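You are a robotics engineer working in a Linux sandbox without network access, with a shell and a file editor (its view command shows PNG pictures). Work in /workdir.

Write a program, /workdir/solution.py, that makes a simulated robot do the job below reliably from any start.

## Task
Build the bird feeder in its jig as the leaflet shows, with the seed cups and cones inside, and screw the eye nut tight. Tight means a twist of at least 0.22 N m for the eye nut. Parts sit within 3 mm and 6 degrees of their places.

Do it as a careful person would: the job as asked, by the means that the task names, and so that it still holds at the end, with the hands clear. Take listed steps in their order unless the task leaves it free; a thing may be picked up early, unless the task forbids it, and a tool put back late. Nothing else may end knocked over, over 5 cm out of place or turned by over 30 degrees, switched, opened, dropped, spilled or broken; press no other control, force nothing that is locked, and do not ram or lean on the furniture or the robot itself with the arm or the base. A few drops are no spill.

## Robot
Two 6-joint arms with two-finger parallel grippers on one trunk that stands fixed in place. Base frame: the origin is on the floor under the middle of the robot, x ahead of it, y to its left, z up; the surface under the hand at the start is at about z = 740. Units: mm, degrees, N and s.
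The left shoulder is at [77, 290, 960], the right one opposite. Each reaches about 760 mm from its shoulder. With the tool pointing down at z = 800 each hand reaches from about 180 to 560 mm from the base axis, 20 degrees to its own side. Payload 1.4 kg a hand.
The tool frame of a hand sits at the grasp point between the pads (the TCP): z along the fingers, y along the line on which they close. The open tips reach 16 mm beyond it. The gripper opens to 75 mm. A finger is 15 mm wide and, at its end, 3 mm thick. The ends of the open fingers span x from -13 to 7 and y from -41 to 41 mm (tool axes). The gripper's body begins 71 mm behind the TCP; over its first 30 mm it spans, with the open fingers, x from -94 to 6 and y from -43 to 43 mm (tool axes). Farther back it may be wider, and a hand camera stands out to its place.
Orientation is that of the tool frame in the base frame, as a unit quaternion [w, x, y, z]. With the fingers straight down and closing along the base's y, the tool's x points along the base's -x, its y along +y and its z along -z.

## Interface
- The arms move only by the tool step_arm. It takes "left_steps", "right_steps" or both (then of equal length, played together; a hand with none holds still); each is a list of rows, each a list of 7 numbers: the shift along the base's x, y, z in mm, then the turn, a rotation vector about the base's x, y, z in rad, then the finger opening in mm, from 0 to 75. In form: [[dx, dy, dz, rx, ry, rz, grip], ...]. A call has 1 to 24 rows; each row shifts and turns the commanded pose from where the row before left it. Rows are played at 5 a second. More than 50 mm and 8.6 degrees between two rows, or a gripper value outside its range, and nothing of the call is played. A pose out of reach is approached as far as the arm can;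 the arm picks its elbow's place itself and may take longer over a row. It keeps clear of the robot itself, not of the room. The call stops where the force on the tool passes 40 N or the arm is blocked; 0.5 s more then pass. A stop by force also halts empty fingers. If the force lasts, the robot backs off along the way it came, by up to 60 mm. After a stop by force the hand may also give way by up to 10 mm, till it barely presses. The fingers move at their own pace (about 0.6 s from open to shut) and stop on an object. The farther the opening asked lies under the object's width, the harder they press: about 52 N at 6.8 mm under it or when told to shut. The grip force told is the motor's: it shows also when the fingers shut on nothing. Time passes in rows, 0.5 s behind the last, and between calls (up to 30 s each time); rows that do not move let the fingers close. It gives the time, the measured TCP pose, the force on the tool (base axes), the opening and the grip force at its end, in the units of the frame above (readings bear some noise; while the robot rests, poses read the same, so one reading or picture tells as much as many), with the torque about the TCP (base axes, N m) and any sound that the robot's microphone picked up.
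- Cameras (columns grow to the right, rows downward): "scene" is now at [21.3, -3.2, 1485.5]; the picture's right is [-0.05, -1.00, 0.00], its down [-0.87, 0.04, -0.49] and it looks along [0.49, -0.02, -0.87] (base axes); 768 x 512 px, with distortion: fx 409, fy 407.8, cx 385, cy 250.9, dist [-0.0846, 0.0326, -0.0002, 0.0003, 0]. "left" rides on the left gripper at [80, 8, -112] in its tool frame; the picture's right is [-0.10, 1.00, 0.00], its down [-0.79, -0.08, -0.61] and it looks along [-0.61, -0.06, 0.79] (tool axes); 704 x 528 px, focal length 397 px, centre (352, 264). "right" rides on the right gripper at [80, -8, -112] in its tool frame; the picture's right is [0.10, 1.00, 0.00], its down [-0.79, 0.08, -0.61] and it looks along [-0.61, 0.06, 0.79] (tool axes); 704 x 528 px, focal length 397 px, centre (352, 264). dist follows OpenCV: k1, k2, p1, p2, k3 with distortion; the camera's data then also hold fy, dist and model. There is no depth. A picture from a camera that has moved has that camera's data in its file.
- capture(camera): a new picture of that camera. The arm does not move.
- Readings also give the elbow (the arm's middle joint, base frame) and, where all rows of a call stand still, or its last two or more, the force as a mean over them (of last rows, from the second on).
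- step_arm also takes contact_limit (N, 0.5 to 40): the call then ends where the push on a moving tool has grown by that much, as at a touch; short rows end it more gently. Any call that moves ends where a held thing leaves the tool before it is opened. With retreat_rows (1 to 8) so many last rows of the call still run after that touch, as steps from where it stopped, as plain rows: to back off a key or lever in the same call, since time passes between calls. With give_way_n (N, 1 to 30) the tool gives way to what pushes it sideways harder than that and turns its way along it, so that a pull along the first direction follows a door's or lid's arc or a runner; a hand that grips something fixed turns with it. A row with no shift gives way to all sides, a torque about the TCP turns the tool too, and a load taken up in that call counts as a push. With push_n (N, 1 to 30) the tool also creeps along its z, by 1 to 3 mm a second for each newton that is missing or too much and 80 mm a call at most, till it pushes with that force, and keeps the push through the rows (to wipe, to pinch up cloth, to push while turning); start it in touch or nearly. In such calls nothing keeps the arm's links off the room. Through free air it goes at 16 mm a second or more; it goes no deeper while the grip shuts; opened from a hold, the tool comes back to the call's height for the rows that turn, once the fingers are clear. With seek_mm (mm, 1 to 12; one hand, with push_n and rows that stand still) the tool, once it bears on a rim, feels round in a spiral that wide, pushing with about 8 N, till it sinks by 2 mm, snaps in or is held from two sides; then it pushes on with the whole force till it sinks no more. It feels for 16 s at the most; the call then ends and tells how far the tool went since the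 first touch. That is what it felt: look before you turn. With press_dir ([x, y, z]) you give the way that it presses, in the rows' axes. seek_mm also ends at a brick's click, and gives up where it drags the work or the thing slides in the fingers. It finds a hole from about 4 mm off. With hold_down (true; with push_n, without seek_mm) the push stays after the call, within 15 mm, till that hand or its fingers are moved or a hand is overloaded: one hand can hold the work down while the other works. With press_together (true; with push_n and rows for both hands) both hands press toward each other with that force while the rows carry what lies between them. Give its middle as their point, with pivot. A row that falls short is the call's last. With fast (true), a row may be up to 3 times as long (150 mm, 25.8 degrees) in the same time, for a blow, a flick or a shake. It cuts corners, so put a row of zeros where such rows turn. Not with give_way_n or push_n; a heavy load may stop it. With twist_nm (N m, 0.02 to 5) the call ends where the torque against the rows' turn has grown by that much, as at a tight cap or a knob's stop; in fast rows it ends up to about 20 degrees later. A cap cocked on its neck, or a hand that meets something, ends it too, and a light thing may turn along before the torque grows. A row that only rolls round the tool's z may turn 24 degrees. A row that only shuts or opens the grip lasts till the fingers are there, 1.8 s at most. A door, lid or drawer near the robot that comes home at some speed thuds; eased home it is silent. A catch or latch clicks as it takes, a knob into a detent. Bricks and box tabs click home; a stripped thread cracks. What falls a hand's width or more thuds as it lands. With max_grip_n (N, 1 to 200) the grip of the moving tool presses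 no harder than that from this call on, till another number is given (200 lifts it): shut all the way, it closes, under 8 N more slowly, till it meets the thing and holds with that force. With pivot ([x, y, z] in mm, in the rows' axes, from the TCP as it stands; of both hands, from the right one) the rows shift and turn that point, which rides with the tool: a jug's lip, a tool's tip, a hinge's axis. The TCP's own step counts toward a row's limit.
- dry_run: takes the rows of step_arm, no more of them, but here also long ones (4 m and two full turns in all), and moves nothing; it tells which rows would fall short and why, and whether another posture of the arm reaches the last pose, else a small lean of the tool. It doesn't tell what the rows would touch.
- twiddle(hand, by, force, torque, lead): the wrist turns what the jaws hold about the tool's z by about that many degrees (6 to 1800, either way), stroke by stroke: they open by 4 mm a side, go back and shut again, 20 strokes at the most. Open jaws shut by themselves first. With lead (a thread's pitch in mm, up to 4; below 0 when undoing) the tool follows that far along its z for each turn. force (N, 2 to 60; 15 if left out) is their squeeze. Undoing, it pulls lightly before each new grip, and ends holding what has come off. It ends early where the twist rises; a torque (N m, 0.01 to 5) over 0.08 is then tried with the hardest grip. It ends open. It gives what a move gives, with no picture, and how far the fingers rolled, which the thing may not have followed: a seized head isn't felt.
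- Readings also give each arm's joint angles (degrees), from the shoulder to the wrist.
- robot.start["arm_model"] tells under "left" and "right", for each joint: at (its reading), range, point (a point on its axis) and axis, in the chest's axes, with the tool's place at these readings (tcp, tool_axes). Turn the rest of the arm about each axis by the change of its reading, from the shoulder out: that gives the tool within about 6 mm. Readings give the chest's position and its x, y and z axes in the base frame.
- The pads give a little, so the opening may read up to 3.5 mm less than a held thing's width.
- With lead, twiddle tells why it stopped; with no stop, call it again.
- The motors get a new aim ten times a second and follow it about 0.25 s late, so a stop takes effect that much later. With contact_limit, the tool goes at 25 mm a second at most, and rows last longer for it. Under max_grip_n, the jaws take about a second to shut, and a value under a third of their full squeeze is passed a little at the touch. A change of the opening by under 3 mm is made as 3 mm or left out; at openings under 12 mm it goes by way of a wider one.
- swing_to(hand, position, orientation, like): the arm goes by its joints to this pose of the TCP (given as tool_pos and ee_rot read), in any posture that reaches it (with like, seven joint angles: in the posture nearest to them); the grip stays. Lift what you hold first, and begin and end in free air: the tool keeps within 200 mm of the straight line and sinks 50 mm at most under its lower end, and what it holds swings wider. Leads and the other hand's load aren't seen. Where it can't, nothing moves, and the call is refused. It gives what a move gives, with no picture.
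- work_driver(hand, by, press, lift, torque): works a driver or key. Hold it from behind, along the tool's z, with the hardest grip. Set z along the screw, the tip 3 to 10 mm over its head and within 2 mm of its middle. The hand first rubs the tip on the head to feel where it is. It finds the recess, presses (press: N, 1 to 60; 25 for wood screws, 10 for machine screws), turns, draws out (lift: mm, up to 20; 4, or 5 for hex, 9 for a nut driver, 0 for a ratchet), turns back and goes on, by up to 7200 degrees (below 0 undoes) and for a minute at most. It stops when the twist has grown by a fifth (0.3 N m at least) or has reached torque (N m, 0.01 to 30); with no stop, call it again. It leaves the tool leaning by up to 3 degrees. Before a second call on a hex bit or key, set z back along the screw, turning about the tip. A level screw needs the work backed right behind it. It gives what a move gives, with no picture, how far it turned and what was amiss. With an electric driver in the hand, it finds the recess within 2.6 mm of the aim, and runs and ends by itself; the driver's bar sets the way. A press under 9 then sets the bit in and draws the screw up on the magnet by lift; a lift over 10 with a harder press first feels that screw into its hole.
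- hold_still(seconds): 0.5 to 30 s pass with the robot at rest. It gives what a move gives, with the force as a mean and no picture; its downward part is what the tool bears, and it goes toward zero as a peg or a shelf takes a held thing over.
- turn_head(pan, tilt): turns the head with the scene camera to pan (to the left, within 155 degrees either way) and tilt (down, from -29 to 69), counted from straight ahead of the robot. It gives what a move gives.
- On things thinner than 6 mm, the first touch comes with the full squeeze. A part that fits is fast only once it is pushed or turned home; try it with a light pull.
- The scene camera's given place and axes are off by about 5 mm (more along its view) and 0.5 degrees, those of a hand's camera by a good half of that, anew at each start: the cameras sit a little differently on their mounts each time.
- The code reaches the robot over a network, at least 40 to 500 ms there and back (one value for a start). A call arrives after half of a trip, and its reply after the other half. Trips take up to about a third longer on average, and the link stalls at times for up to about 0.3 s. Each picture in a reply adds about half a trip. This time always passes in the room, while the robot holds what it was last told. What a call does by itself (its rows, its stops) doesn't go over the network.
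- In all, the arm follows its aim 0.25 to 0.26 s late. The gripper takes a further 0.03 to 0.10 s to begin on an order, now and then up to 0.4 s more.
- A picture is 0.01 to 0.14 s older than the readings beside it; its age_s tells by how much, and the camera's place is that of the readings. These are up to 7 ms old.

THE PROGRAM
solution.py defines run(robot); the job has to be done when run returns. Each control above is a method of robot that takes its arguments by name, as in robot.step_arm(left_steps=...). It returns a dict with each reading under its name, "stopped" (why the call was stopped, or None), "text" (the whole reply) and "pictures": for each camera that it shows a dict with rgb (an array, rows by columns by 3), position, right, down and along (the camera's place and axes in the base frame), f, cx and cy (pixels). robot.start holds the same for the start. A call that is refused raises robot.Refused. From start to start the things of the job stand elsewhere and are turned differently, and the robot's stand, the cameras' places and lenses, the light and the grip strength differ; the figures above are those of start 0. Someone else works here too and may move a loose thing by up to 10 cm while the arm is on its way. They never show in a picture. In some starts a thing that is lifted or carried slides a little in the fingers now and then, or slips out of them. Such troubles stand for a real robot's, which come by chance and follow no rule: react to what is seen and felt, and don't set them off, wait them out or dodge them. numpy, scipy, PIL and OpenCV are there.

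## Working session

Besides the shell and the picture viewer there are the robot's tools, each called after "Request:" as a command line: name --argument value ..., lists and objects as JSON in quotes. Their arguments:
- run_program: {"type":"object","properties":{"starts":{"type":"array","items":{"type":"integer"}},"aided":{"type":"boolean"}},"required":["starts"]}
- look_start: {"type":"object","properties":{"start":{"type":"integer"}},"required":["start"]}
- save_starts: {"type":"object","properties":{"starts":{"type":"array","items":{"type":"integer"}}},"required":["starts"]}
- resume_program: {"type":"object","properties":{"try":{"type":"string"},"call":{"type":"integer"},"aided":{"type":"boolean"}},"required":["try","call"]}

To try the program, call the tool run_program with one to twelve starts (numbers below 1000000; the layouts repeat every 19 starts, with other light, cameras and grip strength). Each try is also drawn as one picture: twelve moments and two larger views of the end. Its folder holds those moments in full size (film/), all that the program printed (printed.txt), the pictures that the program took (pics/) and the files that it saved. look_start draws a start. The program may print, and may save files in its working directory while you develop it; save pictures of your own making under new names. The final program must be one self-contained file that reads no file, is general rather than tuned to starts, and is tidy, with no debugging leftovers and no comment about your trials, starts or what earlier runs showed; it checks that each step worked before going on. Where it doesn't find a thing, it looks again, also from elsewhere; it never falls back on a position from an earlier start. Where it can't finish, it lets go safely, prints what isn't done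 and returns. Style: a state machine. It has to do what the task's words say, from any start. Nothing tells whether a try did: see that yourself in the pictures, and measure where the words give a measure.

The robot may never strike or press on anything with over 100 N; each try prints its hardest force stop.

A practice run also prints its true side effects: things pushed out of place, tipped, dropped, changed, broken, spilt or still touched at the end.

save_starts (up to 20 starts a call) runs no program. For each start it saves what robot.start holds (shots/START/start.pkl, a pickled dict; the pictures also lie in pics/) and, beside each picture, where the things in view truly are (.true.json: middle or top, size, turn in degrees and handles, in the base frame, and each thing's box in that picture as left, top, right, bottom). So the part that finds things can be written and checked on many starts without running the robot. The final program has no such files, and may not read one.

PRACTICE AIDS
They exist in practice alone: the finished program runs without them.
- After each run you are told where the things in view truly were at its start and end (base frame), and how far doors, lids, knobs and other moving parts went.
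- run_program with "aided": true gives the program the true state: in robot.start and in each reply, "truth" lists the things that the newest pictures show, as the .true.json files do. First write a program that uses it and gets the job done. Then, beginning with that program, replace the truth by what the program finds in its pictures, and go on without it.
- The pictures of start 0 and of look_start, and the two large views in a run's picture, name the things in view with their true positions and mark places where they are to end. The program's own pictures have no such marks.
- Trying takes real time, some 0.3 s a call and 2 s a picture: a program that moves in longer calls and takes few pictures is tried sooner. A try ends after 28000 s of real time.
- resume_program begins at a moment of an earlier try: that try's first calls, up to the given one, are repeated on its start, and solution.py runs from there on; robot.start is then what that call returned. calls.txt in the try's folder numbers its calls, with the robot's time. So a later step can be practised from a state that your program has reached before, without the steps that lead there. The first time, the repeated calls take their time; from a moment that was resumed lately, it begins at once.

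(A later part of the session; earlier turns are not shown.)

```bash
cd /workdir; cat src/h_plan.py
```

```text
# ---------------------------------------------------------------- planning

FREE, WIDE, CELL, OVER_STRAYS = 14.0, 26.0, 16.0, TABLE_HEIGHT + 72
HAND_HULL = Convex(gripper(0).corners).corners


class Room:
    """All that a hand must keep clear of: small things as points, large ones as solids."""

    def __init__(self, bodies, solids=(), extra=()):
        self.solids = [(solid.shape, inverse(solid.pose)) for solid in solids]
        self.points = np.vstack([apply(body.pose, body.shape.skin) for body in bodies] + list(extra))
        index = (self.points / CELL).round().astype(int)
        _, first, self.cell_of = np.unique(index @ (1, 1 << 10, 1 << 20), return_index=True, return_inverse=True)
        self.cells = index[first] * CELL
        self.tree = cKDTree(self.points, 40, balanced_tree=False, compact_nodes=False)
        self.besides = np.zeros((0, 3))

    def and_part(self, shape, pose):
        """The same room with one more part in it, which counts for the hand alone."""
        room = copy.copy(self)
        room.besides = apply(pose, shape.skin)
        return room

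    def ground(self, points):
        """The height of the mat if it lies under all the points, else that of the table."""
        low = points * (1, 1, 0) + (TABLE_HEIGHT + 1) * Z
        on_mat = any(solid is MAT and solid.distance(apply(back, low)).max() < 0 for solid, back in self.solids)
        return TABLE_HEIGHT + on_mat * (MAT_TOP - TABLE_TOP)

    def clear_of(self, shape, pose, most=FREE):
        """How far the shape at this pose is from everything, up to the most that matters."""
        back, reach = inverse(pose), most + 0.87 * CELL
        near = np.linalg.norm(self.cells - apply(pose, shape.centre), axis=1) < shape.radius + reach
        near[near] = shape.distance(apply(back, self.cells[near])) < reach
        points = np.vstack([self.points[near[self.cell_of]], self.besides]) if near.any() else self.besides
        own = apply(pose, shape.wire)
        return min([shape.distance(apply(back, points)).min(initial=most)]
                   + [solid.distance(apply(place, own)).min() for solid, place in self.solids])

    def around(self, arm, q, opening, load=None, most=FREE):
        """The room left round an arm in this posture; load is (shape, pose in the tool)."""
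        pose, centres = arm.pose_at(q), arm.balls_at(q)
        distances = np.min([self.tree.query(centres, distance_upper_bound=45 + most)[0]]
                           + [solid.distance(apply(place, centres)) for solid, place in self.solids], axis=0)
        nearest = min((distances - BALL_RADII)[2:].min(), self.clear_of(gripper(round(opening)), pose, most))
        return nearest if load is None else min(nearest, self.clear_of(load[0], pose @ load[1], most))

    def clearance(self, arm, pose, opening, load=None):
        """The room left round an arm with its tool at this pose, which must be within its reach."""
        q = arm.joints(pose)
        return self.around(arm, q, opening, load) if slack(q) >= -1.5 else -np.inf

    def way_out(self, arm, pose, directions, opening, load, need):
        """The end of the first straight way from the pose into free room, if need be with the tool leaning more and more."""
        start = self.clearance(arm, pose, opening, load)
        level = unit(np.cross(pose[:3, 3] - arm_base(arm.hand), Z))
        for lean, direction in itertools.product((0, 0.003), directions) if start >= need else ():
            for distance in (6, 13, 21, 30, 40, 52, 66, 82, 100, 120):
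                end = nudged(pose, np.r_[unit(direction), lean * level] * distance)
                clear = self.clearance(arm, end, opening, load)
                if clear < max(need, min(start - 1, 3)):
                    break
                if clear >= FREE and distance > 20:
                    return end
        return None


def arm_skin(arm, pose, opening):
    """Points that stand a little out from the arm with its tool at this pose; those of its links come first."""
    balls = arm.balls_at(arm.joints(pose))[:, None] + SPHERE * (BALL_RADII[:, None, None] + 15)
    hand = apply(pose, gripper(round(opening)).skin)
    return [balls.reshape(-1, 3), hand, (hand[::12, None] + 15 * SPHERE[:12]).reshape(-1, 3)]


def passable(room, arm, start, end, opening, load, margin):
    """Whether the arm keeps the margin on the straight line between two postures; near a tight end, less will do."""
    count = int((abs(end - start) @ (9, 9, 7, 5, 4, 2.5)) / (margin + 10)) + 2
    ends = [room.around(arm, q, opening, load, margin + 2) - 2 for q in (start, end)]
    need = np.minimum(np.minimum(ends[0] + 3 * np.arange(count), ends[1] + 3 * np.arange(count)[::-1]), margin)
    postures, order = np.linspace(start, end, count), np.argsort((np.arange(count) * 0.618 + 0.5) % 1)
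    return all(room.around(arm, postures[k], opening, load, margin) >= need[k] for k in order)


def route(room, arm, goal, opening, load=None):
    """Postures that lead the arm from where it is to the goal posture without touching anything, or None."""
    def raised(q, height):
        pose = arm.pose_at(q)
        home = unit((arm_base(arm.hand) - pose[:3, 3]) * (1, 1, 0))
        return [arm.joints(moved(pose, height * (Z + share * home))) for share in (0, 0.8)] + [q - (0, height / 8, 0, 0, 0, 0)]

    nodes, verdicts = [arm.q, goal], {}
    for margin, heights, strays in ((WIDE, (), 0), (WIDE, (40, 90, 160), 6), (10, (), 0), (10, (25, 220), 30), (6, (60,), 40)):
        fresh = [q for end in nodes[:2] for height in heights for q in raised(end, height)]
        fresh += [arm.q + RNG.random(6) * (goal - arm.q) + RNG.normal((0, -18, -10, 0, 0, 0), (10, 12, 15, 15, 12, 25))
                  for _ in range(strays)]
        nodes += [q for q in fresh if slack(q) > 0 and room.around(arm, q, opening, load, WIDE) >= max(margin, FREE)]
        verdicts = {pair: good for pair, good in verdicts.items() if good}
        table = np.array(nodes)
        lengths = np.linalg.norm((table[:, None] - table) * (1, 1, 1, 0.6, 0.6, 0.5), axis=2) + 6
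        for _ in range(30 if margin == WIDE else 120):
            before, path = dijkstra(lengths, indices=1, return_predecessors=True)[1], [0]
            if before[0] < 0:
                break
            while path[-1] != 1:
                path.append(before[path[-1]])
            for a, b in itertools.pairwise(path):
                if (a, b) not in verdicts:
                    verdicts[a, b] = passable(room, arm, nodes[a], nodes[b], opening, load, margin)
                if not verdicts[a, b]:
                    lengths[a, b] = lengths[b, a] = np.inf
                    break
            else:
                return [nodes[k] for k in path[1:]]
    return None


def viewpoints(arm, target, distances=(230, 280), rises=(15, 30, 45, 60, 80)):
    """Tool poses within reach from which the hand's camera sees the target above the fingers."""
    aim = frame(arm.mount[:3, 3], rotation(np.radians(-19) * Y))
    poses = np.array([shift(*target) @ turn(Z, azimuth) for azimuth in range(0, 360, 20)])[:, None] @ np.array(
        [turn(Y, 90 + rise) @ turn(Z, roll) @ shift(z=-distance) @ inverse(aim)
         for rise in rises for roll in range(-135, 181, 45) for distance in distances])
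    return poses[slack(arm.joints(poses)) > 4]


def stretch(room):
    """The cost of a posture that has so many degrees left to the nearest joint limit."""
    return np.where(room >= -1, 2 * np.exp(-room.clip(-2) / 8) + 3 * np.exp(-room.clip(-2) / 2), np.inf)


def cramp(room):
    """The cost of a hold that leaves the hand so many mm of room."""
    return 6 * np.exp(-np.maximum(room, -1) / 2.5)


# ---------------------------------------------------------------- ways to hold a part

@dataclass(eq=False)
class Hold:
    """A way to hold a part at one place, with the ends of the straight ways to it for the empty and the loaded hand."""
    arm: Arm
    grasp: np.ndarray
    width: float
    part: np.ndarray
    opening: float
    empty_out: np.ndarray = None
    loaded_out: np.ndarray = None
    corner: np.ndarray = None
    stop: float = 0.0
    cost: float = 0.0

    @property
    def pose(self):
        return self.part @ self.grasp

    def outside(self, pose, loaded):
        """The end of the way out when the tool truly holds at this pose."""
        return nudged(pose, twist_between(self.pose, self.loaded_out if loaded else self.empty_out))

    def nearness(self, shape, body):
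        """How near the hand, or the part of this shape in it, comes to the body on the ways to this hold."""
        points, hand = apply(body.pose, body.shape.skin), (gripper(round(self.opening)), np.eye(4))
        load = (shape, inverse(self.grasp))
        return min(solid.distance(apply(inverse(nudged(a, twist_between(a, b) * share) @ place), points)).min()
                   for a, b, solids in ((self.pose, self.empty_out, [hand]), (self.pose, self.corner, [hand, load]),
                                        (self.corner, self.loaded_out, [hand, load]))
                   for share in np.linspace(0, 1, 5) for solid, place in solids)


class Spot:
    """A place where a part is taken or put, in one of some poses. It leaves against the way, and is free after the travel.

    The holds are worked out only as they are asked for. A grasp that is the only one may graze what is near.
    """

    def __init__(self, room, kind, grasps, poses, way=-Z, travel=0.0, gaps=(9, 6, 4), stops=(0,), costs=0.0):
        self.room, self.kind, self.grasps, self.way, self.travel, self.gaps = room, kind, grasps, np.array(way), travel, gaps
        self.poses = np.array([moved(pose, -self.way * stop) @ twin for stop in stops for pose in poses for twin in kind.twins])
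        self.stops = np.repeat(stops, len(poses) * len(kind.twins))
        self.costs = (np.repeat(np.tile(np.ones(len(poses)) * costs, len(stops)), len(kind.twins))
                      + (self.stops > 0) + 0.2 * self.stops + 10 * (self.stops / max(travel, 9)).clip(0, 1) ** 4)
        self.need = 0.5 if len(grasps[0]) > 1 else -0.7
        self.bounds, self.holds = {}, {}

    def bound(self, arm):
        """For each grasp and pose that is still in doubt, the least that its hold can cost."""
        if arm not in self.bounds:
            tools = self.poses[None] @ self.grasps[0][:, None]
            lean = np.degrees(np.arccos(-tools[..., 2, 2].clip(-1, 1)))
            ground = self.room.ground(apply(self.poses[0], self.kind.shape.corners))
            above = (tools[..., 2, :3] @ HAND_HULL.T).min(-1) + tools[..., 2, 3] - ground
            inside = arm.joints(tools)
            tools[..., :3, 3] += np.outer(np.minimum(self.stops - self.travel, 0) - 6, self.way)
            outside = arm.joints(tools)
            cost = (stretch(np.minimum(slack(inside), slack(outside))) + 3 * np.exp((35 - outside[..., 2].clip(0)) / 15)
                    + (lean / 45) ** 2 + cramp(above) / 2 + self.costs + arm.handicap)
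            self.bounds[arm] = np.where((above > self.need) & (lean < 110), cost, np.inf)
        return self.bounds[arm]

    def lowest(self, arm):
        """For each grasp, the least that it can cost here."""
        costs = self.bound(arm).min(1)
        for (owner, index), hold in self.holds.items():
            if owner is arm:
                costs[index] = min(costs[index], hold.cost)
        return costs

    def least(self, arm, index):
        """The least cost for this grasp, and its hold if that is settled."""
        bound, hold = self.bound(arm)[index].min(), self.holds.get((arm, index))
        return (hold.cost, hold) if hold and hold.cost <= bound + 0.5 + 0.2 * hold.cost else (bound, None)

    def check(self, arm, index):
        """Works out the cheapest hold of this grasp that is still in doubt."""
        bounds = self.bound(arm)[index]
        choice = bounds.argmin()
        hold = self.try_hold(arm, self.grasps[0][index], self.grasps[1][index], choice)
        if hold:
            hold.cost += bounds[choice]
            self.holds[arm, index] = min(hold, self.holds.get((arm, index), hold), key=lambda each: each.cost)
        bounds[choice] = np.inf

    def ranked(self, arm, limit=20.0):
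        """The arm's holds here with their whole costs, the cheapest first."""
        own = self.grasps[2]
        queue = sorted((cost, index) for index, cost in enumerate(own + self.lowest(arm)) if cost < limit)
        while queue:
            _, index = heapq.heappop(queue)
            cost, hold = self.least(arm, index)
            if hold:
                yield own[index] + cost, hold
            elif cost < limit:
                self.check(arm, index)
                heapq.heappush(queue, (own[index] + cost, index))

    def cheapest(self, arm):
        return list(itertools.islice(self.ranked(arm), 40))

    def try_hold(self, arm, grasp, width, choice):
        part, room = self.poses[choice], self.room
        pose, travel = part @ grasp, max(self.travel - self.stops[choice], 0) + 4
        if room.clearance(arm, pose, width + 2 * self.gaps[-1]) < self.need:
            return None
        least = min(room.clearance(arm, moved(pose, -self.way * step), width)
                    for step in np.linspace(0, travel, int(travel / 12) + 2))
        if least < self.need:
            return None
        back, home = -pose[:3, 2], unit((arm_base(arm.hand) - pose[:3, 3]) * (1, 1, 0))
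        corner = moved(pose, -self.way * travel)
        loaded = room.way_out(arm, corner, (Z - self.way, Z, Z + home, Z + back, back, *(Z + 2 * s * X for s in SIGNS)),
                              width, (self.kind.shape, inverse(grasp)), self.need - 0.3)
        if loaded is None:
            return None
        beside = room.and_part(self.kind.shape, part)
        for rank, spare in enumerate(self.gaps):
            opening = min(width + 2 * spare, 75)
            empty = beside.way_out(arm, pose, (back, back + Z, Z, -self.way), opening, None, self.need)
            if empty is not None:
                tight = min(least, room.clearance(arm, pose, opening))
                cost = 0.7 * rank + cramp(tight)
                return Hold(arm, grasp, width, part, opening, empty, loaded, corner, self.stops[choice], cost)
        return None


class InHand(Spot):
    """The spot of a part that is held already: it has that one hold."""

    def __init__(self, part, arms):
        grasp, width = inverse(part.in_hand), part.width + 1
        super().__init__(None, part.kind, [grasp[None], np.array([width]), np.zeros(1)], [part.pose])
        self.bounds = {arm: np.full((1, 1), np.inf) for arm in arms}
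        self.holds = {(part.holder, 0): Hold(part.holder, grasp, width, part.pose, width)}


@dataclass
class Leg:
    """A part's next stretch of way: its cost with all that follows, the hold at its start and the hold at its end.

    The last hold is the one with which the part will reach its goal; a taker is the other hand's hold in a hand-over.
    """
    cost: float
    first: Hold
    second: Hold
    last: Hold
    taker: Hold = None


def best_transfer(arms, source, target, limit=30.0):
    """The cheapest leg that takes a part from one spot to another in one hand, or None."""
    own = source.grasps[2]
    queue = sorted((cost, k, index) for k, arm in enumerate(arms)
                   for index, cost in enumerate(own + source.lowest(arm) + target.lowest(arm)) if cost < limit)
    best, patience = None, 0.2
    while queue and queue[0][0] + patience < limit:
        _, k, index = heapq.heappop(queue)
        (first, taken), (second, put) = source.least(arms[k], index), target.least(arms[k], index)
        cost = own[index] + first + second
        if cost < limit and taken and put:
            best, limit = Leg(cost, taken, put, put), cost
        elif cost < limit:
            if not queue or cost <= queue[0][0] + 0.2:
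                (source if put else target).check(arms[k], index)
                patience += 0.03 * bool(best)
            heapq.heappush(queue, (cost, k, index))
    return best


def best_relay(arms, source, room, places, target=None):
    """The cheapest leg to one of the places (cost, pose) on the mat, from where the part can go on to the target."""
    kind, options = source.kind, []
    for spot, arm in itertools.product(filter(None, (source, target)), arms):
        spot.cheapest(arm)
    for cost, pose in places:
        inward = Spot(room, kind, source.grasps, [pose], stops=(0, 3, 7, 14, 24, 36) if isinstance(source, InHand) else (0,), costs=cost)
        outward = Spot(room, kind, target.grasps if target else kind.grasps, [pose])
        legs = [(source, inward), (outward, target or outward)]
        options.append((sum(min((a.grasps[2] + a.lowest(arm) + b.lowest(arm)).min() for arm in arms) for a, b in legs), legs))
    for bound, legs in sorted(options, key=lambda option: option[0])[:14]:
        first = bound < 50 and best_transfer(arms, *legs[0])
        onward = first and target and best_transfer(arms, *legs[1])
        if onward:
            return Leg(first.cost + onward.cost, first.first, first.second, onward.last)
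        if first and not target:
            return first
    return None


MEETINGS = np.array([frame(place, axes) for place in itertools.product((270, 330, 390), (-150, -50, 50, 150), (900, 970, 1040))
                     for axes in Rotation.random(500, random_state=2).as_matrix()])


def hands_apart(a, b):
    """Whether two open hands keep clear of each other in these holds on one part, and as either backs out."""
    between, skin = inverse(a.grasp) @ b.grasp, gripper(round(b.opening)).skin
    return all(gripper(round(a.opening)).distance(apply(shift(z=first) @ between @ shift(z=-second), skin[::stride])).min()
               > 7 + (first + second) / 5
               for first, second, stride in ((0, 0, 9), (0, 0, 1), (25, 0, 2), (55, 0, 2), (0, 25, 2), (0, 55, 2)))


def meet(room, kind, giver, taker):
    """Finds a place in the air where both arms can hold the part so, and completes the holds; returns its cost."""
    pair = (giver, taker)
    costs = sum(stretch(slack(hold.arm.joints(MEETINGS @ hold.grasp)) - 8) for hold in pair) + (MEETINGS[:, 2, 3] - 900) / 300
    for k in np.argsort(costs)[:30] if costs.min() < np.inf else ():
        for hold in pair:
            hold.part = MEETINGS[k]
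            hold.loaded_out, hold.empty_out = hold.pose, hold.pose @ shift(z=-60)
        links = [Room([], (), arm_skin(hold.arm, hold.pose, hold.opening)[:1]) for hold in pair[::-1]]
        if all(min(room.clearance(hold.arm, pose, hold.opening, (kind.shape, inverse(hold.grasp))),
                   other.clearance(hold.arm, pose, hold.opening)) >= FREE
               for hold, other in zip(pair, links) for pose in (hold.pose, hold.empty_out)):
            return costs[k]
    return np.inf


def best_handover(arms, source, room, target):
    """The cheapest leg on which one hand passes the part in the air to the other, which can bring it to the target."""
    kind, best = source.kind, None
    for giving, taking in (arms, arms[::-1]):
        firsts = source.cheapest(giving)
        lasts = target.cheapest(taking) if firsts else []
        pairs = sorted(((a + b, first, last, twin) for a, first in firsts for b, last in lasts for twin in kind.twins[::len(kind.twins) // 8 or 1]),
                       key=lambda pair: pair[0])
        tries = 0
        for cost, first, last, twin in pairs:
            if best and cost > best.cost - 1 or tries > 12:
                break
            giver = Hold(giving, first.grasp, first.width, None, first.width + 14)
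            taker = Hold(taking, twin @ last.grasp, last.width, None, last.width + 18)
            if hands_apart(giver, taker):
                cost, tries = cost + meet(room, kind, giver, taker), tries + 1
                if cost < (best.cost if best else np.inf):
                    best = Leg(cost, first, giver, last, taker)
    return best
```

```bash
cd /workdir; cat src/g_world.py; cat src/e_drive.py
```

```text
# ---------------------------------------------------------------- what is known of the table

SEEN = 0.4


def in_picture(camera, points, hiders):
    """Which of the points a hand's camera at this pose would show."""
    local = apply(inverse(camera), points)
    return in_sight(camera[:3, 3], points, hiders) & (abs(local[:, :2]) < local[:, 2:] * (0.85, 0.63)).all(1)


class World:
    """The jig, the parts and the robot's surroundings, kept up to date by looking."""

    def __init__(self, robot, drive):
        self.robot, self.drive = robot, drive
        self.stand = Body(ROBOT_STAND, np.eye(4), traced=False)
        self.kit, self.fixtures, self.solids, self.parts, self.margin = None, [], [self.stand], [], 3.0
        self.missing, self.lost, self.tints, self.views = list(LOOSE), [], {}, {}

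    def set_kit(self, kit):
        self.kit = kit
        self.fixtures = [Body(BASE, kit), Body(JIG_AND_RACKS, kit)]
        self.solids = [Body(MAT, kit), self.stand, Body(TABLE, kit, traced=False), Body(LEAFLET, kit, traced=False)]
        self.parts = [Part(kind.shape, kit @ pose, spread(0.5, 0.3), kind=kind, travel=travel) for kind, pose, travel in RACKED]

    def capture(self, camera):
        return View(self.robot.capture(camera=camera)["pictures"][camera])

    def refresh(self):
        """Brings up to date what goes with the arms."""
        self.stand.pose = shift(*np.mean([apply(arm.base, arm_base(arm.hand)) - arm_base(arm.hand) for arm in self.drive.arms], 0))
        for part in self.parts:
            if part.holder:
                part.pose = part.holder.pose @ part.in_hand

    def bodies(self):
        """All that shows in a picture or hides something in it."""
        self.refresh()
        grippers = [Body(gripper(round(arm.width), False), arm.pose, traced=False) for arm in self.drive.arms]
        return self.fixtures + self.solids[:2] + self.parts + grippers

    def room(self, arm=None, without=(), coming=()):
        """What the arm must keep clear of; with no arm named, all but the arms. Parts that lie about get a margin."""
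        self.refresh()
        other = arm and self.drive.other(arm)
        parts = [part for part in self.parts if part not in without and part.holder in (None, other)]
        solids = [Body(ROUND_STAND, solid.pose) if solid is self.stand else solid for solid in self.solids]
        extra = [apply(part.pose, part.shape.skin + self.margin * RNG.permutation(np.resize(SPHERE, part.shape.skin.shape)))
                 for part in parts if part in self.strays()]
        if other:
            extra += [points for pose in (other.pose, *coming) for points in arm_skin(other, pose, other.width)]
        return Room(self.fixtures + parts, solids, extra)

    def floor(self, without=(), besides=()):
        return Floor(self.kit, self.fixtures + [part for part in self.parts if not part.holder and part not in without] + list(besides))

    def find_kit(self, view):
        """Finds the jig and its racks in the scene camera's picture; returns whether it did."""
        height = TABLE_HEIGHT - TABLE_TOP
        self.set_kit(shift(450, 0, height))
        trace = Trace(view, self.fixtures + self.solids[:1] + self.parts, pitch=8)
        points = apply(inverse(self.kit), trace.points[::len(trace.points) // 300 + 1])
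        bins = trace.bins()[::len(trace.points) // 300 + 1]
        places = np.array(list(itertools.product(range(280, 640, 7), range(-260, 260, 7), [height])), np.float32)
        guesses = []
        for yaw in range(-15, 16, 3):
            scores = np.concatenate([view.edge_scores(some[:, None] + apply(turn(Z, yaw), points), bins, 2)
                                     for some in np.array_split(places, 20)])
            guesses.append((scores.max(), shift(*places[scores.argmax()]) @ turn(Z, yaw)))
        self.set_kit(max(guesses, key=lambda guess: guess[0])[1])
        view.cov = spread(8, 1.5)
        bodies = self.fixtures + self.solids[:1] + self.parts
        support, _ = self.locate(view, bodies).support()
        kit = view.told @ inverse(view.pose) @ self.kit
        sight = kit[:3, 3] - view.told[:3, 3]
        kit = shift(*view.told[:3, 3] + sight * (height - view.told[2, 3]) / sight[2]) @ turn(Z, np.degrees(np.arctan2(kit[1, 0], kit[0, 0])))
        view.pose = kit @ inverse(self.kit) @ view.pose
        self.set_kit(kit)
        return support > 0.2

    @staticmethod
    def locate(view, bodies, traced=None):
        """Moves the view till the picture fits the bodies."""
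        priors, trace = {view: view.pose}, Trace(view, bodies, traced)
        view.pose = nudged(view.pose, -search([trace], bodies, view.pose[:3, 3], view.cov))
        adjust([Trace(view, bodies, traced)], [view], priors=priors)
        trace = Trace(view, bodies, traced)
        adjust([trace], [view], (1.4, 1, 0.8), priors=priors)
        return trace

    def scan(self, view, camera):
        """Makes a located picture ready to be searched; the mat tells the camera's colour cast."""
        bodies = self.bodies()
        points = apply(self.kit, np.array(list(itertools.product(range(-180, 140, 20), range(-400, 400, 20), [MAT_TOP + 0.5]))))
        points = points[in_sight(view.pose[:3, 3], points, bodies) & view.inside(view.project(points))]
        if len(points) > 40 or camera not in self.tints:
            self.tints[camera] = np.median(view.sample(tone_features(view), view.project(points)), 0) * np.float32((1, 1, 0))
        scan = Scan(view, self.tints[camera])
        scan.explain([Body(body.shape, body.pose, traced=body.traced) for body in bodies + self.solids[3:] if body not in self.loose()])
        return scan

    def loose(self):
        return [part for part in self.parts if not part.seat and not part.holder]

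    def strays(self):
        """The loose parts that are not in their racks."""
        return [part for part in self.loose() if not part.traced]

    def shows(self, arm, part):
        """Whether the hand's camera has enough of the part before it to tell where it is."""
        hiders = [body for body in self.bodies() if body is not part]
        return in_picture(arm.pose @ arm.mount, apply(part.pose, part.shape.skin[::3]), hiders).mean() > 0.3

    def expect_resting(self, part):
        """Sets how far from its noted pose a part that lies somewhere is to be looked for."""
        if part.traced:
            part.cov = spread(1.2, 0.6)
        elif self.floor([part]).lay_flat(part):
            part.cov = spread((3, 3, 0.6), (1, 1, 3 if part.kind.long else 8))
        else:
            part.cov = resting_doubt(part.kind, part.pose) + spread(1, 1.5)

    def lose(self, part):
        part.holder = None
        self.parts.remove(part)
        self.missing.append(part.kind)
        self.lost.append(part)

    def confirm(self, scans):
        """Drops the loose parts that the scans don't show where they were."""
        for part in self.loose():
            views = [Trace(scan.view, scan.bodies + self.loose(), [part], 2).measure(3).support() for scan in scans]
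            if max([share for share, count in views if count > 25], default=1) < 0.45:
                self.lose(part)

    def take_stock(self, scans, places, effort=1, enough=1.5):
        """Looks for the missing parts near the places; returns the best guess that was too weak, if any."""
        scans, found = [scan.copy(self.loose()) for scan in scans], {}
        while self.missing:
            floor = self.floor()
            found = {kind: found.get(kind) or best_guess(scans, floor, kind, places, effort, self.lost) for kind in self.missing}
            score, part = found.pop(max(found, key=lambda kind: found[kind][0]))
            if score < enough:
                return part if score > 0.4 * enough else None
            self.missing.remove(part.kind)
            self.parts.append(part)
            for scan in scans:
                scan.explain([Body(part.shape, part.pose)])
            found = {kind: (score, other) for kind, (score, other) in found.items()
                     if part.shape.distance(apply(inverse(part.pose) @ other.pose, other.shape.skin)).min() > 5}
        self.lost = []
        return None

    def calibrate_mount(self, arm):
        """Finds how the hand's camera sits, from its view of the fingers at several openings."""
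        views = []
        for opening in (75, 40, AJAR):
            self.drive.set_grip(arm, opening)
            views.append((self.capture(arm.hand), arm.width))
        arm.mount = fit_mount(views, nominal_mount(arm.hand))

    def look(self, arms, part=None, hoped=()):
        """Takes a picture with each of these hands' cameras, and corrects from them the arms and the part.

        The part is also tried in the poses that are hoped for. Returns whether the pictures bear it out.
        """
        self.views = views = {arm: self.capture(arm.hand) for arm in arms}
        for arm, view in views.items():
            arm.stands_at(view.told @ inverse(arm.told_mount))
        bodies, priors, ties, adrift = self.bodies(), {}, [], []
        landmarks = [body for body in bodies if body.traced and body is not part]
        for arm, view in views.items():
            view.pose, view.cov, _ = arm.camera()
            priors[view] = view.pose
            trace = Trace(view, bodies, landmarks)
            if len(trace.owner) > 60:
                view.pose = nudged(view.pose, -search([trace], landmarks, view.pose[:3, 3], 1.5 * view.cov + spread(0.8, 0.15), 600))
                adjust([Trace(view, bodies, landmarks)], [view], (2, 1.4, 1), priors=priors)
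            else:
                adrift.append(view)
        focus = [part] if part else []
        if part:
            before, main = part.pose, views[part.holder or arms[0]]
            if part.holder:
                part.expect_in_hand(main.pose @ inverse(part.holder.mount))
            elif main in adrift:
                carry = lever(part.pose[:3, 3] - main.pose[:3, 3])
                part.cov = part.cov + carry @ main.cov @ carry.T
            priors[part] = self.match(part, [view for view in views.values() if view is main or view not in adrift], bodies, hoped)
            doubt, relative = part.cov, inverse(main.pose) @ priors[part]
            if part.holder:
                ties.append((main, part, relative, doubt))
                part.cov = None
            for view in set(adrift) - {main}:
                view.pose = nudged(view.pose, -search([Trace(view, bodies, focus, 2)], focus, view.pose[:3, 3], 3 * view.cov))
        for widths in ((2, 1.4, 1), (1.2, 1, 0.8, 0.8)):
            traces = [Trace(view, bodies, traced, pitch) for view in views.values() for traced, pitch in ((landmarks, 4), (focus, 2))]
            covs = adjust(traces, [*views.values(), *focus], widths, ties, priors)
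        for arm, view in views.items():
            arm.learn(view.pose, covs[view])
        if not part:
            return True
        self.support, part.cov = borne_out(traces, part), doubt
        if self.support < SEEN:
            part.pose = before
            return False
        part.cov = part.kind.blur * adjust(traces[1::2], focus, (0.8,))[part]
        expected = main.pose @ relative if part.holder else priors[part]
        part.pose = blend(expected, doubt, unspun(part.pose, expected) if part.kind.round else part.pose, part.cov)
        if part.holder:
            part.in_hand = part.holder.mount @ inverse(main.pose) @ part.pose
        return True

    @staticmethod
    def match(part, views, bodies, hoped):
        """Brings the part onto its edges, searching more widely if they are not where it should be.

        Returns the pose round which it was found, and leaves the part with the covariance that allowed for it.
        """
        expected, doubt, fits = part.pose, part.cov, []
        for start, widening in [(pose, 1) for pose in hoped] + [(expected, widening) for widening in (1, 3, 6)]:
            part.pose, part.cov = start, doubt * widening ** 2
            part.pose = nudged(start, search([Trace(view, bodies, [part], 2) for view in views], [part], start[:3, 3], part.cov))
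            traces = [Trace(view, bodies, [part], 2) for view in views]
            adjust(traces, [part], (2, 1.4, 1, 1), priors={part: start})
            fits.append((borne_out(traces, part) - 0.02 * (widening + (start is expected)), part.pose, part.cov, start))
            if start is expected and max(fit[0] for fit in fits) > (0.5 if part.kind is CONE else 0.6):
                break
        _, part.pose, part.cov, start = max(fits, key=lambda fit: fit[0])
        return start

    def sort_ends(self, cup):
        """Turns a cup's noted pose round if the newest pictures show seeds at its bottom or none at its top.

        Returns whether one of them shows an end well enough to tell.
        """
        hiders, flip = [body for body in self.bodies() if body is not cup], shift(z=CUP_HEIGHT) @ turn(X, 180)
        for view, (end, top) in itertools.product(self.views.values(), ((cup.pose @ shift(z=CUP_HEIGHT + 1), True), (cup.pose @ turn(X, 180), False))):
            facing = unit(view.pose[:3, 3] - end[:3, 3]) @ end[:3, 2]
            if facing > 0.45 and in_picture(view.pose, apply(end, SPHERE * (10, 10, 0)), hiders).mean() > 0.9:
                if (speckle(view, end) > 1.6) != top:
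                    cup.turn_round(flip)
                return True
        return False


def borne_out(traces, part):
    shares, counts = np.array([trace.support([part]) for trace in traces]).T
    return shares @ counts / max(counts.sum(), 20)


def finger_edges(opening):
    """Points on those edges of the fingers that the hand's own camera sees."""
    z, back, front, inner, outer = np.array(FINGER).T
    lines = [(a, b, int(1.2 * (a[2] - b[2])) + 1) for x, y in ((front, outer), (back, inner))
             for a, b in itertools.pairwise(np.c_[x, y + opening / 2, z])]
    lines.append((*[np.array([front[0], opening / 2 + y, z[0]]) for y in (0.7, 2.0)], 9))
    place = np.vstack([np.linspace(a, b, count, endpoint=False) for a, b, count in lines])
    tangent = np.vstack([np.tile(unit(b - a), (count, 1)) for a, b, count in lines])
    return *[np.vstack([points, points * (1, -1, 1)]) for points in (place, tangent)], np.zeros(2 * len(place), int)


def fit_mount(views, mount):
    """The camera's pose in the tool frame that fits these pairs of view and opening."""
    tool, traces, fits = Body(None, np.eye(4), spread(2.8, 0.07)), [], []
    for view, opening in views:
        view.pose = mount
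        traces.append(Trace(view, [tool], edges=finger_edges(opening)))
    for start in [search(traces, [tool], np.zeros(3), 1.5 * tool.cov) for _ in range(4)]:
        tool.pose = nudged(np.eye(4), start)
        for widths in ((3, 2, 1.4, 1), (1.4, 1, 1, 0.8, 0.8)):
            adjust(traces, [tool], widths, priors={tool: np.eye(4)})
        fits.append((sum(trace.support()[0] for trace in traces), tool.pose))
    return inverse(max(fits, key=lambda fit: fit[0])[1]) @ mount


# ---------------------------------------------------------------- driving the arms

DEAD_BAND = np.array([0.14, 0.27, 0.32, 0.58, 0.52, 0.52])
STIFFNESS = np.array([6, 7.5, 7, 0.25, 0.2, 0.17])
QUIVER = DEAD_BAND * np.array([[1, 1, -1, 1, 1, 1], [-1, 1, -1, 1, -1, -1], [-1, -1, 1, -1, -1, -1], [1, -1, 1, -1, 1, 1]])


class Trouble(Exception):
    """A move could not be made, or did not end as it should."""


def nominal_mount(hand):
    """The hand's camera in the tool frame."""
    place = np.array([80.0, -8.0 * SIDE[hand], -112.0])
    along = unit(np.array([0, 0, -9.0]) - place)
    right = unit(np.cross(along, Z))
    return frame(place, np.array([right, np.cross(along, right), along]).T)


def sag(q):
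    """Degrees by which the links give under their own weight, unseen by the motors."""
    upper, fore, wrist = np.moveaxis(np.radians(np.cumsum(q[..., 1:4], -1) - (0, FOREARM_BEND, 0)), -1, 0)
    roll = np.radians(q[..., 4] - 90)
    outer = (0.95 + 0.5 * np.cos(roll)) * np.sin(wrist)
    inner = outer + 4.3 * np.sin(fore)
    torques = [0 * roll, inner + 6.5 * np.sin(upper), inner, outer, 0.5 * np.cos(wrist) * np.sin(roll), 0 * roll]
    return np.stack(torques, -1) * (0, 0.05, 0.07, 0.25, 0.67, 0)


class Arm:
    """One arm: its readings, and a Kalman filter for how far it truly stands from them.

    The filter holds the joints' offsets, their drift with posture and their play, and twists of the base and of the tool.
    """

    DRIFT = np.array([0.06, 0.06, 0.08, 0.13, 0.13, 0.13])
    PLAY = np.array([0.08, 0.06, 0.06, 0.07, 0.07, 0.06])
    BACKLASH = np.array([0.11, 0.06, 0.03, 0.03, 0.06, 0.04])
    WORK = shift(450, 0, 780)

    def __init__(self, hand, reply):
        self.hand, self.mount = hand, nominal_mount(hand)
        self.state = np.zeros(30)
        self.state[22] = np.radians(-0.8)
        self.cov = np.diag(np.r_[1, 1, 1.2, 2.2, 2.5, 2.2, self.DRIFT, self.PLAY, 9, 9, 4, np.radians([0.35, 0.6, 0.35]),
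                                 1, 1, 1, np.radians([0.3] * 3)] ** 2)
        self.q = self.aim = joints_for(hand, read_pose(reply, hand))
        self.told_mount = inverse(read_pose(reply, hand)) @ picture_pose(reply["pictures"][hand])
        self.grip, self.heading, self.aim_doubt, self.handicap = 75.0, np.zeros(6), 4.0, 0.0
        self.read(reply)

    def read(self, reply):
        self.width = reply[self.hand + "_grip_width"]
        self.force, self.moment = np.array(reply[self.hand + "_wrist_force"]), np.array(reply[self.hand + "_moment"])
        self.stands_at(read_pose(reply, self.hand))

    def stands_at(self, reading):
        q = joints_for(self.hand, reading)
        travel = np.linalg.norm(q - self.q)
        self.forget(slice(6, 12), np.exp(-travel / 60), self.DRIFT)
        self.heading = (self.heading + (q - self.q) / 0.2).clip(-1, 1)
        self.aim_doubt = min(self.aim_doubt + (travel / 20) ** 2, 4)
        self.q = q

    def forget(self, group, kept, size):
        self.state[group] *= kept
        self.cov[group] *= kept
        self.cov[:, group] *= kept
        self.cov[group, group] += np.diag((1 - kept ** 2) * size ** 2)

    @property
    def offsets(self):
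        return self.state[:18].reshape(3, 6).sum(0) - self.BACKLASH * self.heading

    @property
    def base(self):
        return nudged(self.WORK, self.state[18:24]) @ inverse(self.WORK)

    def pose_at(self, q):
        return self.base @ tool_pose(self.hand, q + self.offsets + sag(q)) @ nudged(np.eye(4), self.state[24:])

    def balls_at(self, q):
        return apply(self.base, ball_centres(self.hand, q + self.offsets + sag(q)))

    @property
    def pose(self):
        return self.pose_at(self.q)

    def joints(self, poses):
        """The readings at which the tool truly has these poses."""
        q = joints_for(self.hand, inverse(self.base) @ poses @ inverse(nudged(np.eye(4), self.state[24:]))) - self.offsets
        return q - sag(q)

    def strain(self, point, force):
        """How far the joints' aims must lie beyond them for this force (N) to act at the point."""
        rows = lever(point - self.pose[:3, 3]) @ jacobian(self.hand, self.q)
        return force @ rows[:3] * 0.18 / np.pi / STIFFNESS

    def camera(self):
        """The camera's pose, its covariance, and how it depends on the filter's state."""
        tool, joints = self.pose, jacobian(self.hand, self.q + self.offsets)
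        camera = tool @ self.mount
        rows = lever(camera[:3, 3] - tool[:3, 3]) @ np.hstack(
            [joints, joints, joints, lever(tool[:3, 3] - self.WORK[:3, 3]), np.kron(np.eye(2), tool[:3, :3])])
        return camera, rows @ self.cov @ rows.T + spread(0.12, 0.03), rows

    def learn(self, pose, cov):
        """Takes in where a picture has shown the camera to be."""
        camera, before, rows = self.camera()
        gain = self.cov @ rows.T @ np.linalg.inv(before)
        self.state += gain @ twist_between(camera, pose)
        self.cov -= gain @ (before - cov) @ gain.T


class Drive:
    """Sends the arms along paths of joint angles, and makes up for what the joints' friction holds back."""

    def __init__(self, robot):
        self.robot = robot
        self.arms = [Arm(hand, robot.start) for hand in HANDS]

    def other(self, arm):
        return self.arms[1 - self.arms.index(arm)]

    def step(self, arm, twists, **options):
        rows = [[*map(float, twist), float(arm.grip)] for twist in twists]
        reply = self.robot.step_arm(**{arm.hand + "_steps": rows}, **options)
        for each in self.arms:
            each.read(reply)
        return reply

    def play(self, arm, aims, **options):
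        """Gives the joints these aims, one a row."""
        aims = [within_limits(arm.hand, q) for q in aims]
        commands = [tool_pose(arm.hand, q) for q in (arm.aim, *aims)]
        twists = []
        for twist in map(twist_between, commands, commands[1:]):
            count = int(max(np.linalg.norm(twist[:3]) / 49, np.degrees(np.linalg.norm(twist[3:])) / 8.5)) + 1
            twists += [twist / count] * count
        arm.forget(slice(12, 18), 0.0, arm.PLAY)
        for first in range(0, len(twists), 24):
            reply = self.step(arm, twists[first:first + 24], **options)
            if reply["stopped"] or "out of reach" in reply["text"]:
                arm.aim, arm.aim_doubt = arm.q, 4.0
                raise Trouble(reply["stopped"] or "a pose was out of reach")
        arm.aim = aims[-1]

    def follow(self, arm, path, **options):
        """Plays a path of postures through free air, leading each joint by its dead band."""
        postures = np.vstack([arm.q, *path, path[-1]])
        leads = [arm.aim - arm.q]
        for change in np.diff(postures, axis=0):
            leads.append(np.where(abs(change) > 0.02, np.sign(change) * DEAD_BAND, leads[-1].clip(-DEAD_BAND, DEAD_BAND)))
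        self.play(arm, (postures + leads)[1:], **options)

    def sweep(self, arm, postures, pace=38.0):
        """Goes through the postures, on straight lines of the joints, with a gentle start and end."""
        corners = np.vstack([arm.q, *postures])
        fine = np.vstack([np.linspace(a, b, 40)[1:] for a, b in zip(corners, corners[1:])])
        tools = [tool_pose(arm.hand, q) for q in np.vstack([arm.q, fine])]
        spent = np.cumsum([max(mm / pace, degrees / 6.5, 1e-6) for mm, degrees in map(gap, tools, tools[1:])])
        count = int(spent[-1]) + 4
        speed = np.minimum(np.minimum(np.arange(1, count + 1), np.arange(count, 0, -1)) / 3, 1)
        times = np.cumsum(speed) / speed.sum() * spent[-1]
        self.follow(arm, np.array([np.interp(times, np.r_[0, spent], np.r_[first, column])
                                   for first, column in zip(arm.q, fine.T)]).T)

    def line(self, arm, *goals, pace=5.0, **options):
        """Moves the tool through the goals on straight lines, by at most pace mm a row."""
        poses = []
        for start, goal in zip((arm.pose, *goals), goals):
            twist, (mm, degrees) = twist_between(start, goal), gap(start, goal)
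            count = int(max(mm, 2 * degrees) / pace) + 1
            poses += [nudged(start, twist * (k + 1) / count) for k in range(count)]
        self.follow(arm, arm.joints(np.array(poses)), **options)

    def glide(self, arm, goal, rows=2, strain=0.0, **options):
        """Moves the aims to the goal while they quiver less and less, so that friction holds no joint back."""
        end = arm.joints(goal) + strain
        sizes = np.r_[np.linspace(1.5, 1.2, rows + 2), 1.1, 1.0, 0.9, 0.8, 0.7, 0.5, 0, 0]
        shares = np.minimum(np.arange(1, len(sizes) + 1) / rows, 1)[:, None]
        self.play(arm, arm.aim + shares * (end - arm.aim) + sizes[:, None] * np.resize(QUIVER, (len(sizes), 6)), **options)

    def rub(self, arm, goals, strain):
        """Moves the quivering aims through the goals, one a row."""
        self.play(arm, arm.joints(np.array(goals)) + strain + 1.3 * np.resize(QUIVER, (len(goals), 6)))

    def settle(self, arm, goal, rows=2):
        """Glides to a goal in free air; where the joints then stand tells something of where their aims truly are."""
        self.glide(arm, goal, rows)
        gain = arm.aim_doubt / (arm.aim_doubt + 1)
        arm.aim, arm.aim_doubt = arm.aim + gain * (arm.q - arm.aim), gain + 0.02

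    def relax(self, arm):
        self.play(arm, [arm.q] * 2)

    def set_grip(self, arm, opening, **options):
        arm.grip = float(np.clip(opening, 0, 75))
        self.step(arm, np.zeros((1, 6)), **options)
```

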